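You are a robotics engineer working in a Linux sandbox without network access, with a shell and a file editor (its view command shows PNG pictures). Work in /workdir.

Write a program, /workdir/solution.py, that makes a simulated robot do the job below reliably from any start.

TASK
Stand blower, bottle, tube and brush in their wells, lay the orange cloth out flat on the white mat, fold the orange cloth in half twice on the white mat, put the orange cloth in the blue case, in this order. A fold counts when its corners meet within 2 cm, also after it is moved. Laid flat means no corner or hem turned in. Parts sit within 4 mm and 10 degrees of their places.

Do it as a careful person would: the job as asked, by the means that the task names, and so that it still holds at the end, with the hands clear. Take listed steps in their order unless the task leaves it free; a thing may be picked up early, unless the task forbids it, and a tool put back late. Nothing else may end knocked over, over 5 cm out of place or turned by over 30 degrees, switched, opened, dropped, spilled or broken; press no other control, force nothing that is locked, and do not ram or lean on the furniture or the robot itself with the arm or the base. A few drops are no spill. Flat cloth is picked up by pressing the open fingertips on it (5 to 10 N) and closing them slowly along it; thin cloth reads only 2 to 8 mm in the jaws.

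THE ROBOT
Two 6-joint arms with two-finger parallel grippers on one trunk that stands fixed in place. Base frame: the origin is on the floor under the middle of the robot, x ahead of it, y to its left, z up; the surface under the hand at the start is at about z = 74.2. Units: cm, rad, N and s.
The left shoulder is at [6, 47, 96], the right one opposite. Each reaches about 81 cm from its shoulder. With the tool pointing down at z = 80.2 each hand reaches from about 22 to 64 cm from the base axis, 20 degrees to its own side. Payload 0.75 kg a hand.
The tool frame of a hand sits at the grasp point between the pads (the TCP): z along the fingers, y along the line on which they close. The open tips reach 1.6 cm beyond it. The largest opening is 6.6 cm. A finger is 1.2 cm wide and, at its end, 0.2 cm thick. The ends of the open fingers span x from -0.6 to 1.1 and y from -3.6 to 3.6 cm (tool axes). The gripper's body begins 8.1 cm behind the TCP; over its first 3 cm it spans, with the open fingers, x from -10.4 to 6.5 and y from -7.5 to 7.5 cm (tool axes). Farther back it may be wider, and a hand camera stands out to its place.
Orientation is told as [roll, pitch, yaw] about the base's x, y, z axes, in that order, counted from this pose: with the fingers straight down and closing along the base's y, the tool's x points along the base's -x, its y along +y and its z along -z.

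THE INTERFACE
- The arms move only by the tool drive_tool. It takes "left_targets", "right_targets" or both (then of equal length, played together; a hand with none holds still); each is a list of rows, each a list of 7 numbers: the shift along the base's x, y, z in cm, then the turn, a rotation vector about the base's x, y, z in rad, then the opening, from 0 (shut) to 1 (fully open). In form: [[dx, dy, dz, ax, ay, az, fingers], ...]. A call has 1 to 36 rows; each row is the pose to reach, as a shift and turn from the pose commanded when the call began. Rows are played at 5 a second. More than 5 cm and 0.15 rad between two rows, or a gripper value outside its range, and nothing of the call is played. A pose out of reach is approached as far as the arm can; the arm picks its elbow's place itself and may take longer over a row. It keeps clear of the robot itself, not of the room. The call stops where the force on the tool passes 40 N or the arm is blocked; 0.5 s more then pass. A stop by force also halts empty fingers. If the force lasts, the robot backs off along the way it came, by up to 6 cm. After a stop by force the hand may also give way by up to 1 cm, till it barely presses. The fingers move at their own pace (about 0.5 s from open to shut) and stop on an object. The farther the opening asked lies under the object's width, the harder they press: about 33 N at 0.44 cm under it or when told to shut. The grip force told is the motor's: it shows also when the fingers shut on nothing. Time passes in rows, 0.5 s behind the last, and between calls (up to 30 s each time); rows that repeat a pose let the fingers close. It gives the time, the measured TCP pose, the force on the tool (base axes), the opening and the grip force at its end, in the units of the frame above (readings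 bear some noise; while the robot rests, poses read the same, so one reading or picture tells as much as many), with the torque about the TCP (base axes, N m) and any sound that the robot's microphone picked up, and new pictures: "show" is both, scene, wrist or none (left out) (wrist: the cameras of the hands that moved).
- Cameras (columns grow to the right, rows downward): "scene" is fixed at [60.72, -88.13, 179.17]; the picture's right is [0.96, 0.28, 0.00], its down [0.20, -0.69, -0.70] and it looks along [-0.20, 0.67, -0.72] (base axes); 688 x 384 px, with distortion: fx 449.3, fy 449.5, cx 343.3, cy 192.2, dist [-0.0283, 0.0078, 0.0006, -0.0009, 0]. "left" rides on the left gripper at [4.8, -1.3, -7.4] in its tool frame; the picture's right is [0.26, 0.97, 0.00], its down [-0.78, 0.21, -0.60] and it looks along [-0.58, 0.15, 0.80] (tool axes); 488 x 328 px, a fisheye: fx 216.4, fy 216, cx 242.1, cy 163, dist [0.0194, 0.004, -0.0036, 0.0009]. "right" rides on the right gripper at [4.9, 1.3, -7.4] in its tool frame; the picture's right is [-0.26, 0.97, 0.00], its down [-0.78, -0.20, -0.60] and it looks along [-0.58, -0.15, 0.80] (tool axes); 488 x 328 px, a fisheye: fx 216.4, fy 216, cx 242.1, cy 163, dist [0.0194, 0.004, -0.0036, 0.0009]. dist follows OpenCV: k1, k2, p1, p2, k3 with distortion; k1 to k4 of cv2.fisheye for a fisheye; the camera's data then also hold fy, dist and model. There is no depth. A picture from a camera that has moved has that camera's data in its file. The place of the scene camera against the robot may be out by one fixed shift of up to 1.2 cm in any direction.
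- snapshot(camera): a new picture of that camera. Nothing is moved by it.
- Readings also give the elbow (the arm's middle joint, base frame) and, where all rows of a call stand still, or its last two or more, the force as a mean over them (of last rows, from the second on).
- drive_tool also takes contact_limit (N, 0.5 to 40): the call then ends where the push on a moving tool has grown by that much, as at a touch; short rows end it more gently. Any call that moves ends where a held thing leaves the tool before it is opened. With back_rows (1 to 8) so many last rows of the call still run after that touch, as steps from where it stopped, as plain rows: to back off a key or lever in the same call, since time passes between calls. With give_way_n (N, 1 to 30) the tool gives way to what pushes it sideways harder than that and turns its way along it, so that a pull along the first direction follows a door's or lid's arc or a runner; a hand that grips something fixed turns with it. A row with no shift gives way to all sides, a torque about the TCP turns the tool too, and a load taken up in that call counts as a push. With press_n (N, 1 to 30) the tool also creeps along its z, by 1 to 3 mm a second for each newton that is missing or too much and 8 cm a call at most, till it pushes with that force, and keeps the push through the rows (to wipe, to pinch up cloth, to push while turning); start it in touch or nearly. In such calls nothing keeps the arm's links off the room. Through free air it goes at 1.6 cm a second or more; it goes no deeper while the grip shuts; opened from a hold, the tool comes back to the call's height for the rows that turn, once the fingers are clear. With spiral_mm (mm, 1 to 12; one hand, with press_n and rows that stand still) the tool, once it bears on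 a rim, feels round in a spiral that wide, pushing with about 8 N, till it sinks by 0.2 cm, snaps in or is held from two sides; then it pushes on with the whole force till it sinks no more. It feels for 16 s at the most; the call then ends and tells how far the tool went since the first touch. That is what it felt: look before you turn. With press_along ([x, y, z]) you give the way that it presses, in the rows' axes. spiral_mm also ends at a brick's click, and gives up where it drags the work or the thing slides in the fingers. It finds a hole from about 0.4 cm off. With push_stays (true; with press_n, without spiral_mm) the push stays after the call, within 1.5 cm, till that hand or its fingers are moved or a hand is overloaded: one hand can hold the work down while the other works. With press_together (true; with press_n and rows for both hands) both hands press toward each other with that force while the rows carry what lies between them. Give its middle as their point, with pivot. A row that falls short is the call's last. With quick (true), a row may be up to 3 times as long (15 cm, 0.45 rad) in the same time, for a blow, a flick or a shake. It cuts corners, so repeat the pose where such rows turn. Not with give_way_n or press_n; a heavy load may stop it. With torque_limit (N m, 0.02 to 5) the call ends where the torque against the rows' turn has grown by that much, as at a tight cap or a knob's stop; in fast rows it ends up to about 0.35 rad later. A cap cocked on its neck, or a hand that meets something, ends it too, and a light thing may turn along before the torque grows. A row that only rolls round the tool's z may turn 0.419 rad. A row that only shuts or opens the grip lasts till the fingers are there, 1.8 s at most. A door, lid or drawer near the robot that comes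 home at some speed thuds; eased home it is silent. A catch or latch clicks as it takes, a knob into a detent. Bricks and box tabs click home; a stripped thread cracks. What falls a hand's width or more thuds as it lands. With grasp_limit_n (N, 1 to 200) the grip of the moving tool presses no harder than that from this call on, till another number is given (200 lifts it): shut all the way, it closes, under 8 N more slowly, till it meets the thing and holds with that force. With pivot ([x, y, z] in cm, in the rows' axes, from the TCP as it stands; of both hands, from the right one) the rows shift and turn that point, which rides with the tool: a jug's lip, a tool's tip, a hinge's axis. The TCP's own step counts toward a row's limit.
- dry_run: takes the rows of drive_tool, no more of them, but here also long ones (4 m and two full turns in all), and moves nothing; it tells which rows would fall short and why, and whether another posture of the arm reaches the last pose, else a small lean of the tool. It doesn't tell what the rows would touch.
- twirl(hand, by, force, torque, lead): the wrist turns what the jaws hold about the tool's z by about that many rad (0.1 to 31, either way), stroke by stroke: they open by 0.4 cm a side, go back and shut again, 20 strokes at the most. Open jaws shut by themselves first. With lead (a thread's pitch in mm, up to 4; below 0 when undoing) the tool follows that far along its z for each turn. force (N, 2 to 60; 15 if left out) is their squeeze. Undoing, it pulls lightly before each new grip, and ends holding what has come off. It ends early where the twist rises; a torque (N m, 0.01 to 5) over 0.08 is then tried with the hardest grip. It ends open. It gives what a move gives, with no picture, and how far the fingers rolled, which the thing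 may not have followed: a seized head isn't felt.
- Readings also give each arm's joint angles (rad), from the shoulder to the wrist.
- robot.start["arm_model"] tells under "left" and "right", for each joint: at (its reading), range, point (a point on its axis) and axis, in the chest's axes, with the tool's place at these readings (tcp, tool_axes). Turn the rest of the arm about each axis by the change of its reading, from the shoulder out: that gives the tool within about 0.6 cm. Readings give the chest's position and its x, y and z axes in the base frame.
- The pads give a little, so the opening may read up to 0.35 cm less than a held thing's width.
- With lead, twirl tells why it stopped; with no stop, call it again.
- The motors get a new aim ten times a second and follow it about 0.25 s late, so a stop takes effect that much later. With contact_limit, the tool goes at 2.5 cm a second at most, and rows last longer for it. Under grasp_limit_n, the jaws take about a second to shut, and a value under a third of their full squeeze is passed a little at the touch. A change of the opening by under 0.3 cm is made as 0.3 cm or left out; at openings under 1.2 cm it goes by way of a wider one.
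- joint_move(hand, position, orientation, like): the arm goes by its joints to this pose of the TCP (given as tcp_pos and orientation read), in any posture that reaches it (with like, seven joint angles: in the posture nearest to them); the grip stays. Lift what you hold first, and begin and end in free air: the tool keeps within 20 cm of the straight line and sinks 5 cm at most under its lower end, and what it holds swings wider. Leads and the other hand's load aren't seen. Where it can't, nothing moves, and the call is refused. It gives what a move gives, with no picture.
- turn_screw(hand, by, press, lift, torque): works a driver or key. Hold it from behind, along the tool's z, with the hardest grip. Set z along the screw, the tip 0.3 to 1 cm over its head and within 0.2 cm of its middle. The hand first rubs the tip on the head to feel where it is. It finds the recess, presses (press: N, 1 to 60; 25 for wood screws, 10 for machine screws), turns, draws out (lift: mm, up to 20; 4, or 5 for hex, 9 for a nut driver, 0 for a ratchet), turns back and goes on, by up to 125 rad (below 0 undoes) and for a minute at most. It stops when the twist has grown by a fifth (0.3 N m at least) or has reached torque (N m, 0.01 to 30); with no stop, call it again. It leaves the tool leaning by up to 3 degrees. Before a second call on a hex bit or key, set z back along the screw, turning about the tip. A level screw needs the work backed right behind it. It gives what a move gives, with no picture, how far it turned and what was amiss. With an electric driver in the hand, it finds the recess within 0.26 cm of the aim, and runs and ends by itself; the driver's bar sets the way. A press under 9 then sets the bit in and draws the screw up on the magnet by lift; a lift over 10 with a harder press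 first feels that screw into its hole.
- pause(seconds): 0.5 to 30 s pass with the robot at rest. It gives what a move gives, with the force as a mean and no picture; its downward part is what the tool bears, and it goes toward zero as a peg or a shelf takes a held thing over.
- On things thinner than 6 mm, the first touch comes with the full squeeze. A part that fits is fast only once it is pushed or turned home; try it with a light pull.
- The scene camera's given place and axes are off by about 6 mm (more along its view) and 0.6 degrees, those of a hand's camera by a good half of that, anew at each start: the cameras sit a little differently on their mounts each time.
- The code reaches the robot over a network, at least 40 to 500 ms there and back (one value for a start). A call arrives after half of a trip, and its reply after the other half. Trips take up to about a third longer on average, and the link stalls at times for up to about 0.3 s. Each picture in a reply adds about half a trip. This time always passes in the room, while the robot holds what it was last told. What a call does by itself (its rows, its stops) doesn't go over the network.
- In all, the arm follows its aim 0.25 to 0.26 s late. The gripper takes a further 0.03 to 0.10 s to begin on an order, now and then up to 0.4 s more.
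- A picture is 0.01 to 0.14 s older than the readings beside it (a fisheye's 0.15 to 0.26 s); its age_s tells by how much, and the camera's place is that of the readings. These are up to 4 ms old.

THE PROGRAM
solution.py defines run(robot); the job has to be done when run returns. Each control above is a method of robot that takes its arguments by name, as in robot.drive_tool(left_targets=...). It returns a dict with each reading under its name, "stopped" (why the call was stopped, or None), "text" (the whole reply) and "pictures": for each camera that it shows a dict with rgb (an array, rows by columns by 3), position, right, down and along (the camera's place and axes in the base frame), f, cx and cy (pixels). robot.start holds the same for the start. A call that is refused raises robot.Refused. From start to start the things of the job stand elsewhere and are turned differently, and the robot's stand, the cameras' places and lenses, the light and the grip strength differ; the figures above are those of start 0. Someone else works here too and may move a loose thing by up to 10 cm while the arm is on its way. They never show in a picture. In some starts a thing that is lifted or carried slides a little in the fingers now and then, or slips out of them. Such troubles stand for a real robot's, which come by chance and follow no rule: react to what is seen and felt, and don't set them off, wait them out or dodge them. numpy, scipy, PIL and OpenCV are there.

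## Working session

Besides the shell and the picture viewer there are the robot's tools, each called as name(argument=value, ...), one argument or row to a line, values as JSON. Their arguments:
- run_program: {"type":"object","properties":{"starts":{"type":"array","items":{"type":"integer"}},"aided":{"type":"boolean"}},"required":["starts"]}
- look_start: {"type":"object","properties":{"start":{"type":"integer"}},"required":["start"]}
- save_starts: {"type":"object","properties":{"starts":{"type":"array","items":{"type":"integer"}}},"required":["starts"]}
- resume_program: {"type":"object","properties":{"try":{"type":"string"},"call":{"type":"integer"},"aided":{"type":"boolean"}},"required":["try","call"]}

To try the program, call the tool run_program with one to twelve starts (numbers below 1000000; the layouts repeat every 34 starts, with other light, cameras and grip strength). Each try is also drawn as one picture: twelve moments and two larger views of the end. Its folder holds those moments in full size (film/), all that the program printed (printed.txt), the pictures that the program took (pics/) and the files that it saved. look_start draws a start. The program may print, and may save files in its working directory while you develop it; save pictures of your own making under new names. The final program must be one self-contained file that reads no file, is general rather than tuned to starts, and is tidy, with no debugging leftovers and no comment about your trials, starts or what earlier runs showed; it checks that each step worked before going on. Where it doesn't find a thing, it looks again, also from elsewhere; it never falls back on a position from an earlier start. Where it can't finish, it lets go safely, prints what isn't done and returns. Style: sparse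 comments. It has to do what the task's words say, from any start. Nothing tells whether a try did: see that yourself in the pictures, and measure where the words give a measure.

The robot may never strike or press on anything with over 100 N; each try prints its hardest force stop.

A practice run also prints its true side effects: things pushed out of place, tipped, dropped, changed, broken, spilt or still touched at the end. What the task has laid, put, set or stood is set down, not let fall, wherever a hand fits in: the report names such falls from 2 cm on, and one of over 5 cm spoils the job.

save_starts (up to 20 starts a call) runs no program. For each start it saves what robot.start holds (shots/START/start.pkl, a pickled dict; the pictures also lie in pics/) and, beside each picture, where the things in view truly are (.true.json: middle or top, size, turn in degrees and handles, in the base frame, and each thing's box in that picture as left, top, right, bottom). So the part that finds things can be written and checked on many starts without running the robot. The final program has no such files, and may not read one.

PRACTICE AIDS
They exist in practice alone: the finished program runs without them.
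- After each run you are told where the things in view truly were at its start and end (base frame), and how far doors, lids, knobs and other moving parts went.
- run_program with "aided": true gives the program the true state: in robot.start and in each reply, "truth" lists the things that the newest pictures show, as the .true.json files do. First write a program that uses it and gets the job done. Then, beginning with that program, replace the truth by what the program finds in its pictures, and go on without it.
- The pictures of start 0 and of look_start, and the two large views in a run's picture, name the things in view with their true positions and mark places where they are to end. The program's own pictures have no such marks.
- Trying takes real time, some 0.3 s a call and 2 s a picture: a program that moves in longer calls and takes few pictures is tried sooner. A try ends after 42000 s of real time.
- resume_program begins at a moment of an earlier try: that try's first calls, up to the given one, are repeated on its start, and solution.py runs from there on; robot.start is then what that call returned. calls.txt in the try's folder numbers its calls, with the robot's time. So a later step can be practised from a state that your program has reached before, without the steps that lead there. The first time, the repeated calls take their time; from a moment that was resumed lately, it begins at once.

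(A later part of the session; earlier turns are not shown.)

```bash
cd /workdir; cat src/f_cloth.py
```

```text
# ---------------------------------------------------------------- handling cloth

FOREARM = 30.3
HAND_BALLS = np.array([(-8, 0, -11, 2.5), (-4, 0, -11, 2.5), (4.5, 0, -9, 2.5), (0, 5, -10.5, 2.5), (0, -5, -10.5, 2.5),
                       (0, 0, -12, 3.5), (0, 0, -18, 4), (0, 0, -4.5, 2.5), (0, 0, -1, 1.5)])


def arms_gap(poses):
    """How near the two hands come to each other, or to the other's forearm."""
    balls = []
    for arm, (p, R) in poses.items():
        wrist = p + R @ TIP - HAND_LENGTH * R[:, 2]
        out = wrist - arm.shoulder
        elbow = wrist - out / 2 + np.sqrt(max(FOREARM**2 - out @ out / 4, 0)) * unit(np.cross(out, np.cross(UP, out)))
        balls.append(np.r_[np.c_[p + HAND_BALLS[:, :3] @ R.T, HAND_BALLS[:, 3]], np.linspace([*wrist, 4.5], [*elbow, 4.5], 9)])
    a, b = balls
    return np.min(norm(a[:, None, :3] - b[:, :3]) - a[:, 3:] - b[:, 3])


class Grip:
    """Where the open fingertips come down on the cloth, the bearing on which they close, and how they shift meanwhile."""

    def __init__(self, point, closing, width, drift=np.zeros(3), lean=np.zeros(3), slope=0.0):
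        self.point, self.closing, self.width = at_height(point, MAT_Z), closing, width
        self.drift, self.lean, self.slope = drift, lean, slope
        self.pose = None


class ClothHands(ItemHands):
    """Looks at the cloth, pinches it and lets go of it."""

    def __init__(self, robot):
        super().__init__(robot)
        self.cloth_at = self.outline = None
        self.misses = 0
        self.wary = True

    def cloth_views(self, centre, height, dip):
        """Pictures from two sides, by both hands where both get there."""
        poses = {arm: self.viewpoint(arm, centre, height, -arm.side * np.pi / 2 - bearing(centre - arm.shoulder), 0.7, dip)
                 for arm in self.arms if abs(centre[1]) < 22}
        if poses and None not in poses.values() and arms_gap(poses) > 2:
            self.move({arm: [(at_height(arm.pose[0], max(arm.pose[0][2], 86)), arm.pose[1]), pose] for arm, pose in poses.items()},
                      dict.fromkeys(poses, 1.0), step=3.5, rest=2)
            return [self.look(arm) for arm in self.arms]
        arm = min(self.arms, key=lambda arm: norm(centre - arm.shoulder))
        return [view for swing in (0.6, -0.6) if (view := self.look_at(arm, centre, height - 5, swing + dip - 0.37))]

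    def see_cloth(self, height=37.0):
        places = [self.cloth_at] + [self.mat.point(x, y) for x, y in ((-8, 35), (0, 0), (12, 35), (-5, -30))]
        for centre in [place for place in places if place is not None]:
            try:
                outline = Outline(self.cloth_views(centre, height, 0.37), centre)
                if norm((outline.centre - centre)[:2]) > 9:
                    outline = Outline(self.cloth_views(outline.centre, height, 0.37), outline.centre)
                if not outline.whole:
                    outline = Outline(outline.views + self.cloth_views(outline.centre, height, 0.62), outline.centre)
            except Lost:
                continue
            self.cloth_at, self.outline = outline.centre, outline
            note(self, outline)  #D
            return outline
        raise Trouble("the cloth is nowhere to be seen")

    def can_take(self, arm, grip):
        pose = grip.pose = (arm.level_hand if grip.width else arm.hand)(grip.point, grip.closing, grip.lean)
        return (bool(pose) and self.room(pose) > 1 and hand_gap(pose, grip.width, self.obstacles()) > 0.5
                and arm.reaches(pose, (pose[0] + 5 * UP, pose[1])))

    def bear_down(self, rows, press=4, **options):
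        """Plays rows of (shift, opening) while the fingertips press on the table."""
        targets = {arm.name + "_targets": [[*map(float, shift), 0.0, 0.0, 0.0, float(grip)] for shift, grip in steps]
                   for arm, steps in rows.items()}
        for arm, steps in rows.items():
            arm.grip = steps[-1][1]
        return self.call("drive_tool", **targets, press_n=press, press_along=[0, 0, -1], **options)["stopped"]

    def land(self, arms, press=4):
        for _ in range(5):
            before = {arm: arm.tip[2] for arm in arms}
            self.bear_down({arm: [(np.zeros(3), arm.grip)] * 4 for arm in arms}, press)
            if all(before[arm] - arm.tip[2] < 0.04 or arm.force[2] > press + 1.5 for arm in arms):
                break

    def hover(self, grips):
        """Brings the hands over their grips and sees whether the cloth is still there."""
        if len(grips) == 1:
            self.take_turn(*grips)
        goals = {arm: (grip.pose[0] + 10 * UP, grip.pose[1]) for arm, grip in grips.items()}
        ways = [arm.sweep(arm.pose, goal, np.linspace(0.1, 0.9, 9)) for arm, goal in goals.items()]
        if len(grips) == 2 and min(arms_gap(dict(zip(goals, poses))) for poses in zip(*ways)) < 1.5:
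            self.park(*grips)
            self.move({arm: [(arm.shoulder + (aside := rot(0.4 * arm.side * UP)) @ (p - arm.shoulder) + 5 * UP, aside @ R)]
                       for arm, (p, R) in goals.items()}, step=3)
        self.move({arm: [goal] for arm, goal in goals.items()}, dict.fromkeys(grips, 1.0), step=3)
        self.wary = not (self.wary and any(self.outline.moved_in(self.look(arm)) for arm in grips))
        if not self.wary:
            raise Lost("the cloth is not where it was")

    def touch_down(self, grips, press):
        """Presses the fingertips, both bearing alike, on the cloth."""
        tips = {arm: grip.point + abs(grip.slope) * grip.width / 2 * UP for arm, grip in grips.items()}
        axes = {arm: rot(grip.slope * heading(grip.closing - np.pi / 2)) @ grip.pose[1] for arm, grip in grips.items()}

        def above(height):
            return {arm: [(tips[arm] + height * UP - axes[arm] @ TIP, axes[arm])] for arm in grips}

        for _ in range(3):
            self.move(above(2.5), {arm: grip.width / FULL_OPEN for arm, grip in grips.items()}, step=2)
            self.move(above(0.5), step=1.2)
            self.land(grips, press)
            miss = {arm: at_height(arm.tip - grip.point, 0.0) for arm, grip in grips.items()}
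            log("  down", *[np.r_[miss[a][:2], slope(a), a.tip[2], a.force[2]] for a in grips])  #D
            tilt = {arm: (arm.slope - grip.slope) * (grip.width > 0) for arm, grip in grips.items()}
            if all(abs(tilt[arm]) < 0.014 + 0.15 * abs(grip.slope) and norm(miss[arm]) < (0.4 if grip.width else 1.0) for arm, grip in grips.items()):
                return
            for arm in grips:
                tips[arm] = tips[arm] - 0.8 * miss[arm]
                axes[arm] = rot(0.8 * tilt[arm] * np.cross(UP, axes[arm][:, 1])) @ axes[arm]

    def pinch(self, grips, press=4, squeeze=15, thickness=0.07):
        self.touch_down(grips, press)
        shares = np.r_[np.linspace(0, 1, 7)[1:], 1, 1]
        for _ in range(4):
            gaps = {arm: arm.opening * (arm.opening > 1.2) for arm in grips}
            stopped = self.bear_down({arm: [(s * gaps[arm] / grip.width * grip.drift, (1 - s) * gaps[arm] / FULL_OPEN) for s in shares]
                                      for arm, grip in grips.items()}, press, grasp_limit_n=squeeze)
            log("  closing", stopped, [(a.opening, self.reading[a.name + "_grasp_force"]) for a in grips])  #D
            if not stopped:
                break
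        self.call("pause", seconds=1.0)
        rel(self, "  pinched")  #D
        if any(arm.opening < thickness for arm in grips):
            self.misses += 1
            self.unpinch(grips)
            raise Lost("the cloth did not come between the fingers")

    def unpinch(self, grips):
        """Opens the fingers on the table, so that they draw the pinched place smooth again."""
        self.land(grips, 3)
        shares = np.r_[np.linspace(0, 1, 7)[1:], 1]
        rows = {}
        for arm, grip in grips.items():
            back = -rot(UP * (arm.closing - grip.closing)) @ grip.drift
            rows[arm] = [(s * back, s * grip.width / FULL_OPEN) for s in shares]
        self.bear_down(rows, 3, grasp_limit_n=200)
        self.lift_off(grips)

    def lift_off(self, arms):
        self.move({arm: [(arm.pose[0] + 6 * UP, arm.pose[1])] for arm in arms}, step=1.5)

    def release(self, sweeps, leans=None):
        """Opens a little and smooths the pinched place down along each hand's sweep."""
        self.fingers(dict.fromkeys(sweeps, 0.3), grasp_limit_n=200)
        self.trace({arm: [(arm.tip + sweep + rise * UP, arm.closing) for rise in (0, 7)] for arm, sweep in sweeps.items()},
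                   step=1.0, leans=leans)

    def draw(self, routes, **options):
        """Moves hands that hold cloth."""
        stopped = self.trace(routes, **options)
        if stopped or any(arm.opening < 0.04 for arm in routes):
            log("  draw", stopped, [a.opening for a in routes])  #D
            raise Lost("the cloth has slipped")

    def drop_safely(self):
        """Lays down on the mat whatever cloth is still in a hand."""
        holding = [arm for arm in self.arms if arm.grip == 0 and arm.opening > 0.04]
        empty = [arm for arm in self.arms if arm not in holding]
        if empty:
            self.park(*empty)
            self.fingers(dict.fromkeys(empty, 1.0), grasp_limit_n=200)
        if holding:
            middle = np.mean([arm.tip for arm in holding], 0)
            high = max(middle[2], MAT_Z + 14)
            for x, y in ((-8, 2), (-2, 8), (0, 14)):
                place = self.mat.point(x, y * sum(arm.side for arm in holding), 1.5)
                stations = at_height(middle, high), at_height(place, high), place
                with contextlib.suppress(OutOfReach):
                    self.trace({arm: [(arm.tip + station - middle, arm.closing) for station in stations] for arm in holding})
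                    break
            else:
                self.move({arm: [(at_height(arm.pose[0], high), arm.pose[1])]
                           + [arm.radial_hand(self.mat.point(-5, 12 * arm.side, z)) for z in (14, 1.5)] for arm in holding})
            self.fingers(dict.fromkeys(holding, 0.6), grasp_limit_n=200)
            self.lift_off(holding)
            self.cloth_at = self.mat.point(-4, 0)


# ---------------------------------------------------------------- spreading the cloth

# a swing that throws the hanging cloth out behind the hands: how far they are short of their goal, and how high
SWING = (19, 31.5), (31, 31.5), (20, 25), (15, 15), (11, 11), (6, 7)
RAISING = (8, 0), (20, 0.3), (28, 0.65), (33, 1)


class Hang:
    """Where both hands are while the cloth hangs between them, to be laid down away from the robot (way 1) or towards it (-1)."""

    def __init__(self, mat, grips, turns, way):
        self.mat, self.grips, self.turns, self.way = mat, grips, turns, way
        left, right = (grip.point + grip.drift for grip in grips.values())
        self.first, self.half = (left + right) / 2, norm(left - right) / 2 - 0.5
        self.skew, self.aside = wrap(bearing(left - right) - np.pi / 2 - mat.yaw), 0.0

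    def at(self, x, z, share=1.0):
        """Each hand's point and closing, this share of the way from the grips to a hem held at x across the mat."""
        centre = at_height(self.first + share * (self.mat.point(x, self.aside) - self.first), MAT_Z + z)
        across = heading(self.mat.yaw + np.pi / 2 + (1 - share) * self.skew)
        places = {}
        for arm, grip in self.grips.items():
            inset = 1.3 + (grip.width - 0.6) * np.cos(grip.closing + self.turns[arm] - self.mat.yaw) ** 2
            places[arm] = (centre + arm.side * self.half * across - share * self.way * inset * self.mat.R[:, 0],
                           grip.closing + share * self.turns[arm])
        return places

    def poses(self, *place):
        return {arm: arm.hand(*hold) for arm, hold in self.at(*place).items()}

    def keep_off(self, balls, end):
        """Shifts the lay to the left till the right hand stays clear of these balls."""
        arm = [*self.grips][1]
        for self.aside in np.arange(0, 8, 0.5):
            holds = [(self.at(end - back * self.way, z)[arm], out) for back, z, out in ((11, 9, 0), (6, 6, 0), (0, 0, 3))]
            if all(hand_gap(arm.hand(point - out * self.mat.R[:, 1], closing), 4.0, balls) > 0 for (point, closing), out in holds):
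                return

    def gap(self):
        return min(arms_gap({arm: grip.pose for arm, grip in self.grips.items()}), arms_gap(self.poses(-16, 0)) - 4,
                   *[arms_gap(self.poses(0, z, share)) for z, share in RAISING])


class Spreader(ClothHands):
    """Hangs the cloth by its likeliest corners and lays it down, again and again, till it lies flat."""

    stale = 0  # how often a nearly flat cloth has been laid again without being turned

    def corner_grips(self, arm, outline, vertex, toward):
        """Ways to pinch a vertex. Cloth rises in a fold when the fingers close along a hem; on the bias it only shrinks."""
        width = 3.6 + 0.7 * (self.misses % 3)
        grips = []
        for way in sorted(vertex.ways, key=lambda way: -way @ toward, reverse=self.misses % 2 == 1):
            inward = np.cross(UP, way) * np.sign(cross(vertex.outward, way))
            point = vertex.point + (width / 2 + 0.7 + 1.3 / np.tan(np.clip(vertex.angle, 0.7, 1.8))) * way + 1.3 * inward
            grips += [Grip(point, bearing(way) + flip, width, width / 2 * way) for flip in (0, np.pi)]
        for skew in np.arange(1, 13) * np.pi / 6 + np.pi / 3:
            grips.append(Grip(vertex.point - 3.4 * vertex.outward, bearing(vertex.outward) + skew, 5.2))
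        for rank, grip in enumerate(grips):
            grip.rank = min(rank // 2, 3)
            if outline.depth(grip.point)[0] > 0.6 and self.case.gap(grip.point) > 4 and self.can_take(arm, grip):
                yield grip

    @staticmethod
    def twist(arm, point, closing):
        return wrap(closing - np.pi / 2 - bearing(point - arm.shoulder))

    def turns_freely(self, arm, grip, stations):
        """Whether the wrist can follow to these (point, turn)."""
        start = self.twist(arm, grip.point, grip.closing) + bearing(grip.point - arm.shoulder)
        return all(abs(start + turn - bearing(point - arm.shoulder)) < 2.65 for point, turn in [(grip.point, 0)] + stations)

    def drape(self, outline, vertex):
        """The left hand hangs the cloth by one corner and draws it out across the mat; gives whether it could."""
        arm = self.left
        end = next((p for y in np.arange(-11, 10) if norm(((p := self.mat.point(-6, y)) - arm.shoulder)[:2]) < 66), self.mat.point(-6, 10))
        start = self.mat.point(-6, min(self.mat.local(end)[1] + 55, 47))
        turn = wrap(self.mat.yaw - np.pi / 2 - bearing(vertex.outward))
        for grip, turn in itertools.product(self.corner_grips(arm, outline, vertex, -vertex.outward), (turn, turn - 2 * np.pi * np.sign(turn))):
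            early = turn - np.clip(turn, -1, 1)
            if self.turns_freely(arm, grip, [(start, early), (end, turn)]):
                break
        else:
            return False
        log("drape", outline.vertices.index(vertex), grip.rank, self.mat.local(grip.point), grip.closing, turn)  #D
        self.hover({arm: grip})
        self.pinch({arm: grip})
        early, late, way = grip.closing + early, grip.closing + turn, unit(end - start)
        self.draw({arm: [(grip.point + 12 * UP, grip.closing), (start + 42 * UP, early)]}, step=2.5)
        self.cloth_at = end - 17 * way
        self.draw({arm: [(start + 4 * way + 36 * UP, early), (start + 22 * way + 25 * UP, late),
                         (end - 7 * way + 4 * UP, late), (end + 0.6 * UP, late)]})
        self.unpinch({arm: grip})
        return True

    def lay_plan(self, outline, a, b):
        """How the left hand takes vertex a and the right hand b, or None."""
        line = b.point - a.point
        turn = wrap(self.mat.yaw - np.pi / 2 - bearing(line))
        if abs(turn) > 1.9:
            return None
        way = -np.sign(cross(line, outline.centre - a.point))
        options, turns = [], {}
        for arm, vertex in zip(self.arms, (a, b)):
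            turns[arm] = turn + np.clip(wrap(self.mat.yaw + np.arctan2(arm.side, way) - bearing(vertex.outward) - turn), -1.2, 1.2)
            stations = [(self.mat.point(x, 11 * arm.side), turns[arm]) for x in (-20, 15)]
            options.append([grip for grip in self.corner_grips(arm, outline, vertex, arm.side * line) if self.turns_freely(arm, grip, stations)][:4])
        hangs = [Hang(self.mat, dict(zip(self.arms, grips)), turns, way) for grips in itertools.product(*options)]
        return min([hang for hang in hangs if hang.gap() > 1.5], default=None,
                   key=lambda hang: sum(grip.rank for grip in hang.grips.values()) - 0.1 * min(hang.gap(), 8))

    def lay(self, hang, taut):
        """Swings the cloth out and lays it down. The hands come down inwards, which keeps the held corners from turning
        under, and then open on the mat while they draw the hem straight."""
        def along(*places, **options):
            self.draw({arm: [hang.at(*place)[arm] for place in places] for arm in self.arms}, **options)

        grips, way, across = hang.grips, hang.way, self.mat.R[:, 1]
        self.hover(grips)
        self.pinch(grips)
        self.cloth_at = self.mat.centre
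        along(*[(0, z, share) for z, share in RAISING])
        while hang.half < 17 and not taut:
            hang.half += 0.6
            along((0, 33), step=0.5)
            reached, pull = (self.left.tip - self.right.tip) @ across / 2, (self.right.force - self.left.force) @ across / 2
            log("   pull", hang.half, reached, pull)  #D
            if pull > 9 or (pull > 3 and reached < hang.half - 0.25):
                hang.half = reached - 0.5
                break
        near, far = max(STAND_X + 4.5 - self.mat.centre[0], -28), min(66.5 - self.mat.centre[0], FAR_WALL - 9)
        end = min(15, far - 1) if way > 0 else -16
        hang.keep_off(self.obstacles(), end)
        along((end - 7 * way, 31.5), rest=4)
        swing = [hang.poses(np.clip(end - back * way, near, far), z) for back, z in SWING]
        self.follow({arm: [poses[arm] for poses in swing] for arm in grips}, rest=0, quick=True)
        along((end - 2 * way, 4), (end, 2.8))
        hang.half -= 2
        along((end, 0.6), step=0.8)
        self.land(grips, 2)
        self.bear_down({arm: [(5 * share * arm.side * across, min(1, 1.5 * share) * grip.width / FULL_OPEN)
                              for share in np.r_[np.linspace(0.1, 1, 10), 1]] for arm, grip in grips.items()}, 2, grasp_limit_n=200)
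        self.lift_off(grips)

    def haul(self, outline):
        """Lifts the cloth by any place that a hand can take and brings it to the mat."""
        inside = outline.grid.xy[::14, ::14][outline.mask[::14, ::14]]
        places = sorted(at_height(inside, MAT_Z), key=lambda place: norm(place - outline.centre))
        for place, arm, swing in itertools.product(places, self.arms, (0, 0.7, -0.7, 1.4, -1.4)):
            grip = Grip(place, bearing(place - arm.shoulder) + np.pi / 2 + swing, 5.0)
            if outline.depth(place)[0] > 2 and self.can_take(arm, grip) and hand_gap(grip.pose, grip.width, self.case.spheres()) > 0.5:
                log("haul", arm.name, place)  #D
                self.hover({arm: grip})
                self.pinch({arm: grip}, press=7)
                self.draw({arm: [(place + 32 * UP, grip.closing)]})
                return self.drop_safely()
        raise Trouble("the cloth is out of reach")

    def stroke_starts(self, arm, corner, outward, inward):
        """Where the shut fingers can come down to stroke along a hem and off its corner."""
        for inset, lean, roll in itertools.product((0.9, 2.0, 3.5), (0, 0.3, -0.3), (0, np.pi)):
            start, end = (Grip(corner + inset * inward - back * outward, bearing(outward) + roll, 0.0, lean=-lean * outward)
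                          for back in (5.5, -2.0))
            if self.can_take(arm, start) and self.can_take(arm, end):
                yield start

    def smooth(self, outline):
        """Along each hem that lies short, one hand pins it while the other strokes the creases out, and then the other way round."""
        corners = outline.quad()
        for first, second in ((1, 2), (0, 3), (1, 0), (3, 2)):
            ends = dict(zip((self.right, self.left), corners[[first, second]]))
            lack, middle = SIDE - norm(corners[first] - corners[second]), corners[[first, second]].mean(0)
            if lack < 0.9:
                continue
            ways = {arm: unit(end - middle) for arm, end in ends.items()}
            starts = [self.stroke_starts(arm, end, ways[arm], unit(corners.mean(0) - middle)) for arm, end in ends.items()]
            grips = next((dict(zip(ends, pair)) for pair in itertools.product(*starts)
                          if arms_gap({arm: grip.pose for arm, grip in zip(ends, pair)}) > 2), None)
            log("  stroke", first, second, lack, bool(grips))  #D
            for pin, arm in itertools.permutations(grips or ()):
                self.wary = False
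                self.hover(grips)
                self.touch_down(grips, 2)
                self.bear_down({pin: [(np.zeros(3), 0.0)] * 4}, 14, push_stays=True)
                self.bear_down({arm: [(run * ways[arm], 0.0) for run in np.linspace(0.7, 7.5, 11)]}, 2)
                rel(self, "   stroked")  #D
                self.lift_off(grips)

    def pair_score(self, outline, a, b):
        """How much is to be gained by holding two vertices, and whether they are seen to be the ends of a straight hem."""
        line = b.point - a.point
        apart = norm(line)
        in_line = min(max(way @ line for way in a.ways), -min(way @ line for way in b.ways)) > 0.96 * apart
        hem = in_line and abs(apart - SIDE) < 2
        depths = cross(unit(line), outline.grid.xy[outline.mask] - a.point[:2])
        beyond = np.mean(depths > 0)
        score = (a.score + 0.15) * (b.score + 0.15) * np.exp(-abs(apart - SIDE) / 15 - min(beyond, 1 - beyond) / 0.25)
        if hem:
            # the swing opens what is turned in at the far end, but not along the sides
            filled = np.sum(np.abs(depths) < 24) * outline.grid.step**2 / (24 * SIDE)
            score *= 3 + 6 * min(filled, 1) ** 10
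        if apart > SIDE + 2 and outline.area > 380:
            score *= 0.25
        if abs(line @ self.mat.R[:, 1]) > 0.7 * apart:
            score *= 0.3**self.stale
        return score * (1 if beyond > 0.5 else 2), hem

    def spread_once(self, outline):
        couples = [(a, b) for a, b in itertools.permutations(outline.vertices, 2) if norm(a.point - b.point) > 15 and outline.area > 260]
        for (score, hem), a, b in sorted([(self.pair_score(outline, a, b), a, b) for a, b in couples], key=lambda option: -option[0][0]):
            hang = self.lay_plan(outline, a, b)
            if hang:
                log("lay", outline.vertices.index(a), outline.vertices.index(b), score, hem, [g.rank for g in hang.grips.values()], hang.skew, hang.way, self.stale)  #D
                if self.stale == 3:
                    hang.way = -hang.way
                self.lay(hang, hem)
                self.stale = (self.stale + 1) % 4 if outline.area > 650 and abs(hang.skew) < 0.8 else 0
                return
        vertices = outline.vertices if self.case.gap(outline.centre) > 0 else []
        for vertex in sorted(vertices, key=lambda v: -(v.score + 0.2) * norm(v.point - outline.centre) ** 2):
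            if self.drape(outline, vertex):
                return
        self.haul(outline)
```

```bash
cd /workdir; cat src/h_job.py src/z_run.py src/e_outline.py; cat e54.py; cat full.py
```

```text
# ---------------------------------------------------------------- the job

ROUNDS = 45


class Job(Folder):
    def __init__(self, robot):
        super().__init__(robot)
        self.cloth_state = "not laid flat, folded or in the case"

    def pack_items(self):
        self.locate_case()
        for item in self.items:
            self.pack(item)
            log("PACKED", item.name, self.reading["t"])  #D
        self.heap = self.heap[:0]

    def next_step(self, outline, folds, last):
        """What to do with the cloth as it is seen now, and with how many sound folds that leaves it."""
        if folds and outline.is_folded(folds):
            return (self.second_fold, 2) if folds == 1 else (self.stow, 2)
        square = outline.area > 760 and outline.sides().min() > 25 and abs(wrap(outline.yaw() - self.mat.yaw)) < 0.4
        if square and np.abs(self.mat.local(outline.points)).max() < MAT_HALF + 0.3:
            if last != self.smooth and outline.sides().min() < SIDE - 0.9:
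                return self.smooth, 0
            if outline.is_folded(0):
                return self.first_fold, 1
        return self.spread_once, 0

    def pack_cloth(self):
        """Where a step has gone wrong it is tried again, or the cloth is spread anew."""
        folds, last, stuck = 0, None, False
        for _ in range(ROUNDS):
            if folds == 2:
                self.park(self.left)
                self.locate_case()
            outline = self.see_cloth(37 - 5 * folds)
            log("   shape", folds, outline.sides(), *outline.dents(), "CALL", self.ncalls); rel(self, "   true")  #D
            if folds == 2 and self.in_case(outline) and outline.is_folded(2):
                self.cloth_state = None
                return
            step, after = (self.spread_once, 0) if stuck else self.next_step(outline, folds, last)
            log("STEP", step.__name__)  #D
            folds, stuck = min(folds, after), False
            self.cloth_state = ("not laid flat, folded or in the case", "not folded twice or in the case", "not in the case")[folds]
            try:
                step(outline)
                folds, last = after, step
            except (Lost, OutOfReach) as trouble:
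                log("LOST", repr(trouble), traceback.format_exc()[-300:] if isinstance(trouble, OutOfReach) else "")  #D
                stuck = isinstance(trouble, OutOfReach)
                self.drop_safely()
        raise Trouble("the cloth does not come right")

    def let_go_of_all(self):
        if self.held:
            self.rid_hand()
        self.drop_safely()
        self.park(*self.arms)

    def undone(self):
        missing = [f"the {item.name} is not in its well" for item in self.items if item not in self.packed]
        return missing + [f"the cloth is {self.cloth_state}"] * bool(self.cloth_state)


def run(robot):
    job = Job(robot)
    try:
        job.calibrate()
        job.pack_items()
        job.pack_cloth()
        job.park(*job.arms)
    except Trouble as trouble:
        print(f"Stopped: {trouble}. Not done: {'; '.join(job.undone()) or 'nothing'}.")
        try:
            job.let_go_of_all()
        except Trouble as further:
            print(f"The hands could not be cleared: {further}.")


# ---------------------------------------------------------------- seeing cloth

SIDE = 29.8
WARM = 0.085
# after no, one and two folds: least and most area, shortest and longest sides, deepest dent
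SHAPES = ((815, 920, (28.0, 31.5), 1.0),
          (390, 470, ([13.2, 28, 13.2, 28], [15.9, 31, 15.9, 31]), 1.3),
          (180, 245, (12.8, 16.1), 1.5))


def warmth(rgb):
    return (rgb[..., 0] - rgb[..., 1]) / (rgb.sum(-1) + 20)


class Vertex:
    """A place where the outline turns sharply; it may be a corner of the cloth or only the end of a fold."""

    def __init__(self, outline, index):
        self.index = index
        self.point = outline.at(index)
        self.ways, self.runs, lines, bends = [], [], [], []
        for sense in (1, -1):
            points = outline.at(index + sense * np.arange(3, 14))
            way = np.linalg.svd(points - points.mean(0))[2][0]
            way *= np.sign(way @ (points[-1] - points[0]))
            self.ways.append(way)
            lines.append(points.mean(0))
            bends.append(np.abs(cross(way, points - points.mean(0))).max())
            self.runs.append(outline.straight_run(index, sense))
        self.angle = np.arccos(np.clip(self.ways[0] @ self.ways[1], -1, 1))
        self.outward = -unit(self.ways[0] + self.ways[1])
        tip = lines[0] + self.ways[0] * cross(lines[1] - lines[0], self.ways[1]) / (cross(*self.ways) + 1e-6)
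        self.blunt, self.bend = norm(tip - self.point), max(bends)
        self.score = np.exp(-((self.angle - np.pi / 2) / 0.3) ** 2 - (self.blunt / 0.8) ** 2 - (self.bend / 0.25) ** 2)


class Outline:
    """The outline of the cloth on the table, counterclockwise, as some pictures agree on it."""

    STEP = 0.25

    def __init__(self, views, centre):
        self.views = views
        self.grid = Grid(centre, 42, 0.14)
        cloth, bare = np.any([self.cover(view) for view in views], 0)
        mask = cv2.morphologyEx((cloth & ~bare).astype(np.uint8), cv2.MORPH_CLOSE, np.ones((3, 3)))
        contours = cv2.findContours(mask, cv2.RETR_EXTERNAL, cv2.CHAIN_APPROX_NONE)[0]
        self.area = max(map(cv2.contourArea, contours), default=0) * self.grid.step**2
        if self.area < 50:
            raise Lost("the cloth is not in sight")
        contour = max(contours, key=cv2.contourArea)
        self.mask = cv2.drawContours(np.zeros_like(mask), [contour], -1, 1, -1) > 0
        self.centre = at_height(self.grid.xy[self.mask].mean(0), MAT_Z)
        self.whole = np.sum(ndimage.binary_dilation(self.mask, iterations=2) & ~cloth & ~bare) < 25
        points = ndimage.gaussian_filter1d(self.grid.origin + self.grid.step * contour[:, 0, ::-1], 1.2, axis=0, mode="wrap")
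        if cross(points, np.roll(points, -1, 0)).sum() < 0:
            points = points[::-1]
        length = np.r_[0, np.cumsum(norm(np.diff(points, axis=0)))]
        self.points = at_height(np.c_[[np.interp(np.arange(0, length[-1], self.STEP), length, c) for c in points.T]].T, MAT_Z)
        ahead, behind = (unit(np.roll(self.points, shift, 0) - self.points) for shift in (-7, 7))
        sharpness = np.where(cross(ahead, behind) > 0, (ahead * behind).sum(1), -1)
        peaks = (sharpness > -0.8) & (sharpness == ndimage.maximum_filter1d(sharpness, 13, mode="wrap"))
        self.vertices = [Vertex(self, index) for index in np.flatnonzero(peaks)]

    def cover(self, view):
        """Where the picture shows cloth, and where it shows that there is none."""
        rgb = self.grid.draw(view, view.colours(), MAT_Z + 0.1)
        warm = warmth(rgb) > WARM
        return warm, ~warm & ((rgb.max(-1) > 85) | (greenness(rgb) > 0.06))

    def moved_in(self, view):
        return np.sum(ndimage.binary_erosion(self.mask, iterations=9) & self.cover(view)[1]) * self.grid.step**2 > 14

    def at(self, index):
        return self.points[index % len(self.points)]

    def straight_run(self, index, sense):
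        """For how many steps from this point on the outline stays about straight."""
        points = self.at(index + sense * np.arange(int(SIDE / self.STEP) + 4))
        for count in range(8, len(points), 2):
            chord = points[count] - points[0]
            if np.abs(cross(unit(chord), points[:count] - points[0])).max() > 0.3 + 0.03 * norm(chord):
                break
        return count - 2

    def depth(self, points):
        """How far points lie inside the outline."""
        contour = self.points[:, :2].astype(np.float32)
        return np.array([cv2.pointPolygonTest(contour, (float(x), float(y)), True) for x, y, _ in np.atleast_2d(points)])

    def quad(self, yaw=0.0):
        """Where straight lines fitted to the four sides meet, counterclockwise from the near right."""
        corners = at_height(cv2.boxPoints(cv2.minAreaRect(self.points[:, :2].astype(np.float32))), MAT_Z)
        middle = corners.mean(0)
        corners = np.array(sorted(corners, key=lambda corner: wrap(bearing(corner - middle) - yaw)))
        for _ in range(2):
            lines = []
            for a, b in zip(corners, np.roll(corners, -1, 0)):
                share, inside = (self.points - a) @ (b - a) / norm(b - a) ** 2, cross(unit(b - a), self.points - a)
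                near = self.points[(np.abs(share - 0.5) < 0.42) & (inside < 4)]
                if len(near) < 8:
                    return corners
                fit = cv2.fitLine(near[:, :2].astype(np.float32), cv2.DIST_L1, 0, 0.01, 0.01).ravel()
                lines.append((at_height(fit[2:], MAT_Z), at_height(fit[:2], 0.0)))
            corners = np.array([p + u * cross(q - p, v) / (cross(u, v) + 1e-6) for (p, u), (q, v) in zip(lines[-1:] + lines, lines)])
        return corners

    def sides(self):
        """The lengths of the right, far, left and near side."""
        return norm(np.roll(self.quad(), -1, 0) - self.quad())

    def yaw(self):
        near_right, far_right, far_left, near_left = self.quad()
        return bearing(far_right + far_left - near_right - near_left)

    def dents(self):
        """How far the outline falls short of its four corners, and of its sides at the most."""
        corners = self.quad()
        along = np.vstack([np.linspace(a, b, 21)[2:-2] for a, b in zip(corners, np.roll(corners, -1, 0))])
        return -self.depth(corners), -self.depth(along).min()

    def is_folded(self, times):
        """Whether this is the outline of the whole cloth, a half or a quarter of it, with nothing turned in or standing out."""
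        least, most, (short, long), dent = SHAPES[times]
        sides, (corners, along) = self.sides(), self.dents()
        return (self.whole and least < self.area < most and corners.max() < dent and along < dent + 0.3
                and np.all(sides > short) and np.all(sides < long))
def run(robot):
    e=Exp(robot,'/workdir/runs/029_start3/packed'); V.update(popq()); log('SEEN 0 VARIANT',V)
    def show(c):
        o=seen(c,27); return o
    def body(c):
        c.cloth_at=c.mat.point(2,0); c.first_fold(c.see_cloth()); ol=c.see_cloth(32); tell(c,'half')
        c.second_fold(ol); c.stow(show(c)); show(c)
    record(e.c,robot,body)
ROUNDS=18
def run(robot):
    def body(c):
        try:
            c.calibrate(); c.calibrated=1; c.pack_items()
            c.park(*c.arms); checkpoint(c,'packed'); log('CALL',c.ncalls)
            c.pack_cloth(); c.park(*c.arms); log('DONE',c.reading['t'],c.ncalls)
        except Trouble as e:
            log('FAILED',traceback.format_exc()[-500:]); print('FAILED',e); c.let_go_of_all()
    record(Job,robot,body)
```

```bash
cd /workdir; sed -n 1,330p src/a_core.py
```

```text
"""Packs a cleaning kit: four items into their wells, then a cloth, spread and folded twice, into the case."""
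import contextlib
import copy
import itertools

import cv2
import numpy as np
from scipy import ndimage, optimize
from scipy.spatial.transform import Rotation

TABLE_Z, MAT_Z = 74.0, 74.2
MAT_HALF = 19.5
NEAR_EDGE, FAR_WALL, SIDE_WALL = -23.5, 31.5, 61.5  # the table's bounds, from the middle of the mat
STAND_X, STAND_Z = 18.0, 83.4  # the front edge of the plate that carries the arms
UP = np.array([0.0, 0.0, 1.0])
TOOL_DOWN = np.diag([-1.0, 1.0, -1.0])
JOINTS = [0, 1, 3, 4, 5, 6]
FULL_OPEN = 6.6
HAND_LENGTH, EASY_REACH = 21.6, 57.5
TIP = np.array([0.26, 0.0, 1.6])


class Trouble(Exception):
    """A step that cannot be done."""


class OutOfReach(Trouble):
    pass


# ---------------------------------------------------------------- geometry

def rot(vector):
    return cv2.Rodrigues(np.asarray(vector, float))[0]


def rotvec(matrix):
    return Rotation.from_matrix(matrix).as_rotvec()


def orthonormal(matrix):
    u, _, v = np.linalg.svd(np.asarray(matrix, float))
    return u @ v


def norm(v):
    return np.linalg.norm(v, axis=-1)


def unit(v):
    v = np.asarray(v, float)
    return v / (norm(v)[..., None] + 1e-12)


def at_height(xy, z):
    xy = np.asarray(xy, float)
    return np.concatenate([xy[..., :2], np.broadcast_to(z, xy.shape[:-1])[..., None]], -1)


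def heading(angle):
    return np.array([np.cos(angle), np.sin(angle), 0.0])


def bearing(v):
    return np.arctan2(v[1], v[0])


def cross(a, b):
    return a[..., 0] * b[..., 1] - a[..., 1] * b[..., 0]


def wrap(angle, period=2 * np.pi):
    return (angle + period / 2) % period - period / 2


def attitude(yaw, tilt=0.0, roll=0.0):
    """Fingers down, swung by tilt towards the bearing yaw, then rolled about their own axis."""
    return rot(UP * yaw) @ rot([0, -tilt, 0]) @ rot(UP * roll) @ TOOL_DOWN


def sample(image, uv):
    uv = np.asarray(uv, np.float32)
    flat = uv.reshape(-1, 1, 2) if uv.ndim != 3 else uv
    out = cv2.remap(image, flat, None, cv2.INTER_LINEAR, borderValue=(np.nan,) * 4)
    return out.reshape(uv.shape[:-1] + image.shape[2:])


def peak(profile, score=None):
    """Sub-sample place and height of each row's maximum."""
    score = np.nan_to_num(profile if score is None else score)
    rows = np.arange(len(profile))
    j = np.clip(score.argmax(1), 1, profile.shape[1] - 2)
    a, b, c = (np.nan_to_num(profile[rows, j + k]) for k in (-1, 0, 1))
    shift = np.clip(0.5 * (a - c) / np.minimum(a - 2 * b + c, -1e-6), -1, 1)
    return j + shift, np.where((b >= a) & (b >= c), score[rows, j], 0)


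# ---------------------------------------------------------------- cameras

BLACK, WHITE, GREEN, TEAL, YELLOW, ORANGE, RED, BLUE = range(8)
# each colour as it is lit plainly, with a sheen, and in shade
PALETTE = np.array([[(32, 32, 32)] * 3, [(130, 130, 130)] * 3, [(82, 116, 95), (82, 116, 95), (40, 58, 46)],
                    [(35, 105, 102), (110, 152, 150), (32, 58, 56)], [(137, 115, 29), (190, 172, 100), (70, 58, 18)],
                    [(165, 88, 38), (190, 125, 85), (80, 42, 18)], [(100, 38, 32), (150, 90, 84), (55, 24, 21)],
                    [(70, 105, 155), (110, 135, 170), (25, 45, 75)]], np.float32)


def tint(rgb):
    level = rgb.mean(-1, keepdims=True)
    return np.concatenate([(rgb - level) / (3 * level + 12), 0.08 * np.log(np.clip(level, 32, 130))], -1)


def likeness(rgb):
    """How much each pixel is of each colour of the palette."""
    tints = tint(PALETTE).reshape(-1, 4)
    score = (tint(rgb) @ tints.T - 0.5 * norm(tints) ** 2) / 0.03**2
    score = np.exp(score.reshape(rgb.shape[:-1] + PALETTE.shape[:2]).max(-1) - score.max(-1, keepdims=True))
    return score / score.sum(-1, keepdims=True)


class View:
    """A picture with the pose of its camera."""

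    def __init__(self, picture):
        self.rgb = picture["rgb"]
        self.p = np.array(picture["position"], float)
        self.R = orthonormal(np.array([picture["right"], picture["down"], picture["along"]]).T)
        self.f = np.array([picture["f"], picture.get("fy", picture["f"])])
        self.c = np.array([picture["cx"], picture["cy"]])
        self.dist = np.r_[picture.get("dist", []), np.zeros(5)]
        self.fisheye = picture.get("model") == "fisheye"
        self.white = np.ones(3)
        self.hidden = None

    def placed(self, p, R):
        view = copy.copy(self)
        view.p, view.R = p, R
        return view

    def project(self, points):
        X = (np.asarray(points, float) - self.p) @ self.R
        k = self.dist
        if self.fisheye:
            r = np.hypot(X[..., 0], X[..., 1]) + 1e-9
            t = np.minimum(np.arctan2(r, X[..., 2]), 1.6)
            bent = t * (1 + t**2 * (k[0] + t**2 * (k[1] + t**2 * (k[2] + t**2 * k[3]))))
            return X[..., :2] * (bent / r)[..., None] * self.f + self.c
        depth = np.maximum(X[..., 2], 1.0)
        x, y = np.clip(X[..., 0] / depth, -2, 2), np.clip(X[..., 1] / depth, -2, 2)
        r2 = x * x + y * y
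        s = 1 + r2 * (k[0] + r2 * (k[1] + r2 * k[4]))
        return np.stack([x * s + 2 * k[2] * x * y + k[3] * (r2 + 2 * x * x),
                         y * s + k[2] * (r2 + 2 * y * y) + 2 * k[3] * x * y], -1) * self.f + self.c

    def rays(self, uv):
        m = (np.asarray(uv, float) - self.c) / self.f
        k = self.dist
        if self.fisheye:
            t = r = norm(m) + 1e-9
            for _ in range(5):
                t = r / (1 + t**2 * (k[0] + t**2 * (k[1] + t**2 * (k[2] + t**2 * k[3]))))
            return np.concatenate([m * (np.sin(t) / r)[..., None], np.cos(t)[..., None]], -1) @ self.R.T
        x, y = m[..., 0], m[..., 1]
        for _ in range(5):
            r2 = x * x + y * y
            s = 1 + r2 * (k[0] + r2 * (k[1] + r2 * k[4]))
            x, y = ((m[..., 0] - 2 * k[2] * x * y - k[3] * (r2 + 2 * x * x)) / s,
                    (m[..., 1] - k[2] * (r2 + 2 * y * y) - 2 * k[3] * x * y) / s)
        return unit(np.stack([x, y, np.ones_like(x)], -1)) @ self.R.T

    def on_plane(self, uv, z):
        ray = self.rays(uv)
        return self.p + ray * ((z - self.p[2]) / np.minimum(ray[..., 2], -1e-3))[..., None]

    def colours(self, blur=0.7):
        rgb = cv2.GaussianBlur(self.rgb.astype(np.float32), (0, 0), blur) / self.white.astype(np.float32)
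        if self.hidden is not None:
            rgb[self.hidden] = np.nan
        return rgb

    def across(self, points, tangents, reach):
        """Pixel strips that cross an outline from its left to its right."""
        uv = self.project(points)
        t = unit(self.project(points + 0.02 * unit(tangents)) - uv)
        normal = np.c_[-t[:, 1], t[:, 0]]
        steps = np.arange(-reach, reach + 0.1, 0.5)
        return uv, normal, steps, uv[:, None] + normal[:, None] * steps[None, :, None]

    def edges(self, points, outward, colours, reach):
        """Looks near these points for where their colours end; gives which were found, the pixels and normals."""
        uv, normal, steps, strips = self.across(points, np.cross(outward, points - self.p), reach + 4)
        rgb = sample(self.colours(0.5), strips)
        change = norm(rgb[:, 10:-6] - rgb[:, 6:-10])
        ends = (change > 7) & (change >= ndimage.maximum_filter1d(change, 3))
        if colours is not None:
            inner, outer = rgb[:, 4:-12] + 4, rgb[:, 12:-4] + 4
            brighter = np.log(inner.mean(-1) / outer.mean(-1)) * np.where(colours == BLACK, -1, 1)[:, None]
            richer = ((tint(inner) - tint(outer))[..., :3] * unit(tint(PALETTE[colours, :1])[..., :3])).sum(-1)
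            ends &= np.where(colours[:, None] <= WHITE, brighter > 0.12, richer > 0.02)
        j, height = peak(change, np.where(ends, np.sqrt(change) * (1 - 0.05 * np.abs(steps[8:-8])), 0))
        return height > 0, uv + normal * (steps[8] + 0.5 * j)[:, None], normal


def greenness(rgb):
    return (rgb[..., 1] - rgb[..., 0]) / (rgb.sum(-1) + 20)


class Grid:
    """A top view of a level plane; rows run along x and columns along y."""

    def __init__(self, centre, half, step):
        half = np.broadcast_to(half, 2)
        self.step = step
        self.origin = np.asarray(centre[:2], float) - half
        self.shape = tuple(int(round(2 * h / step)) + 1 for h in half)
        self.xy = self.origin + step * np.stack(np.indices(self.shape), -1)

    def draw(self, view, image, z):
        return sample(image, view.project(at_height(self.xy, z)))

    def cell(self, xy):
        return (np.asarray(xy)[..., :2] - self.origin) / self.step


# ---------------------------------------------------------------- the mat as a landmark

class Mat:
    def __init__(self, centre, yaw):
        self.centre, self.yaw = at_height(centre, MAT_Z), yaw
        self.R = rot(UP * yaw)
        along = np.arange(-17, 17.1)
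        sides = [heading(yaw + k * np.pi / 2) for k in range(4)]
        self.edge = np.vstack([self.centre + MAT_HALF * n + np.outer(along, np.cross(n, UP)) for n in sides])
        self.tangent = np.repeat([np.cross(n, UP) for n in sides], len(along), 0)

    def point(self, x, y, z=0.0):
        return self.centre + self.R @ np.array([x, y, z], float)

    def local(self, points):
        return (at_height(points, MAT_Z) - self.centre) @ self.R[:, :2]

    def ground(self, points):
        return np.where(np.abs(self.local(points)).max(-1) < MAT_HALF, MAT_Z, TABLE_Z)

    def on_table(self, points, margin=0.0):
        x, y = np.moveaxis(self.local(points), -1, 0)
        return (x > NEAR_EDGE + margin) & (x < FAR_WALL - margin) & (np.abs(y) < SIDE_WALL - margin)

    @classmethod
    def find(cls, views):
        """The best match of a white square in a green surround, or None."""
        grid = Grid((48, 0), (50, 60), 0.5)
        evidence = np.zeros((2,) + grid.shape, np.float32)
        for view in views:
            top = np.nan_to_num(grid.draw(view, view.colours(), MAT_Z))
            green = (greenness(top) > 0.075) & (top[..., 1] > top[..., 2])
            white = ~green & (top.min(-1) > 0.7 * top.max(-1)) & (top.min(-1) > 0.62 * np.percentile(top.min(-1), 95))
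            evidence += np.array([white, green]) * (1.0 if view.fisheye else 2.0)
        offsets = Grid((0, 0), 30, 0.5).xy
        best = (0.0, None, None)
        for yaw in np.radians(np.arange(-44, 46, 2)):
            reach = np.abs(offsets @ rot(UP * yaw)[:2, :2]).max(-1)
            inner = ((reach > MAT_HALF - 4) & (reach < MAT_HALF)).astype(np.float32)
            outer = ((reach > MAT_HALF) & (reach < MAT_HALF + 3)).astype(np.float32)
            sums = [cv2.filter2D(evidence[0] - evidence[1], -1, k / k.sum(), borderType=cv2.BORDER_CONSTANT)
                    for k in (inner, -outer)]
            score = np.minimum(sums[0], -sums[1]) + 0.5 * (sums[0] - sums[1])
            i = np.unravel_index(score.argmax(), score.shape)
            if score[i] > best[0]:
                best = (score[i], grid.xy[i], yaw)
        return cls(best[1], best[2]) if best[0] > 0.5 else None

    def edges_in(self, view, reach):
        """Edge points of the mat, the pixels where they show, and the edge normals there."""
        uv, normal, steps, strips = view.across(self.edge, self.tangent, reach + 4)
        rgb = sample(view.colours(), strips)
        red, green = rgb[..., 0], greenness(rgb)
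        fits = ((green[:, :-12] - green[:, 12:] > 0.05) & (green[:, :-12] > 0.07) & (np.abs(green[:, 12:]) < 0.07)
                & (red[:, 12:] > 1.5 * red[:, :-12]) & (red[:, :-12] > 15) & (rgb[:, :-12, 1] > rgb[:, :-12, 2]))
        rise = red[:, 8:-4] - red[:, 4:-8]
        j, height = peak(rise, np.where(fits, rise, 0))
        found = height > 8
        return self.edge[found], (uv + normal * (steps[6] + 0.5 * j)[:, None])[found], normal[found]

    def white_in(self, view):
        inside = self.centre + 0.85 * (self.edge - self.centre)
        rgb = sample(view.rgb.astype(np.float32), view.project(inside))
        rgb = rgb[(rgb.min(-1) > 70) & (rgb.min(-1) > 0.7 * rgb.max(-1)) & (rgb.max(-1) < 250)]
        return rgb / rgb.mean(-1, keepdims=True)


def finger_outline():
    """Points and tangents on the outline of the open fingertips, in tool axes."""
    runs = (([-0.22, 3.33, 1.59], [0.74, 3.33, 1.59], np.linspace(0.25, 0.75, 6), -1),
            ([-0.22, 3.33, 1.59], [-0.574, 3.425, 0.59], np.linspace(0.3, 3, 10), 1),
            ([0.74, 3.586, 1.59], [0.947, 4.005, 0.59], np.linspace(0.3, 2.5, 10), -1))
    points, tangents = [], []
    for side in (-1, 1):
        for a, b, steps, sense in runs:
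            a, b = np.multiply(a, [1, side, 1]), np.multiply(b, [1, side, 1])
            points += [a + (b - a) * t for t in steps]
            tangents += [(b - a) * sense * side] * len(steps)
    return np.array(points), np.array(tangents)


# ---------------------------------------------------------------- one arm

class Arm:
    """Kinematics, calibration and motion of one arm. Poses are true TCP poses unless named nominal."""

    # joint zeros, base shift, base tilt, link lengths, camera shift, camera turn, tool shift
    PRIOR = np.r_[0.04, 0.015, 0.015, [0.04] * 3, 2.0, 2.0, 0.6, [0.01] * 2, [0.2] * 2, [0.5] * 3, [0.006] * 3, [0.05] * 3]
    FRICTION = np.array([2.0, 19.5, 5.5, 2.0, 3.5, 1.0]) / 1000

    def __init__(self, rig, name):
        self.rig, self.name = rig, name
        self.side = 1 if name == "left" else -1
        start = rig.reading
        model = start["arm_model"][name]
        chest, axes = np.array(start["chest position"]), orthonormal(np.array(start["chest axes"]).T)
        self.q0 = np.array(model["at"])[JOINTS]
        self.limits = np.array(model["range"])[JOINTS]
        self.points = chest + np.array(model["point"])[JOINTS] @ axes.T
        self.axes = unit(np.array(model["axis"])[JOINTS]) @ axes.T
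        self.p0, self.R0 = chest + axes @ model["tcp"], axes @ orthonormal(np.array(model["tool_axes"]).T)
        self.shoulder = self.points[1]
        self.errors = np.zeros(len(self.PRIOR))
        self.play = np.zeros(6)
        self.grip = 1.0
        self.white = np.ones(3)
```

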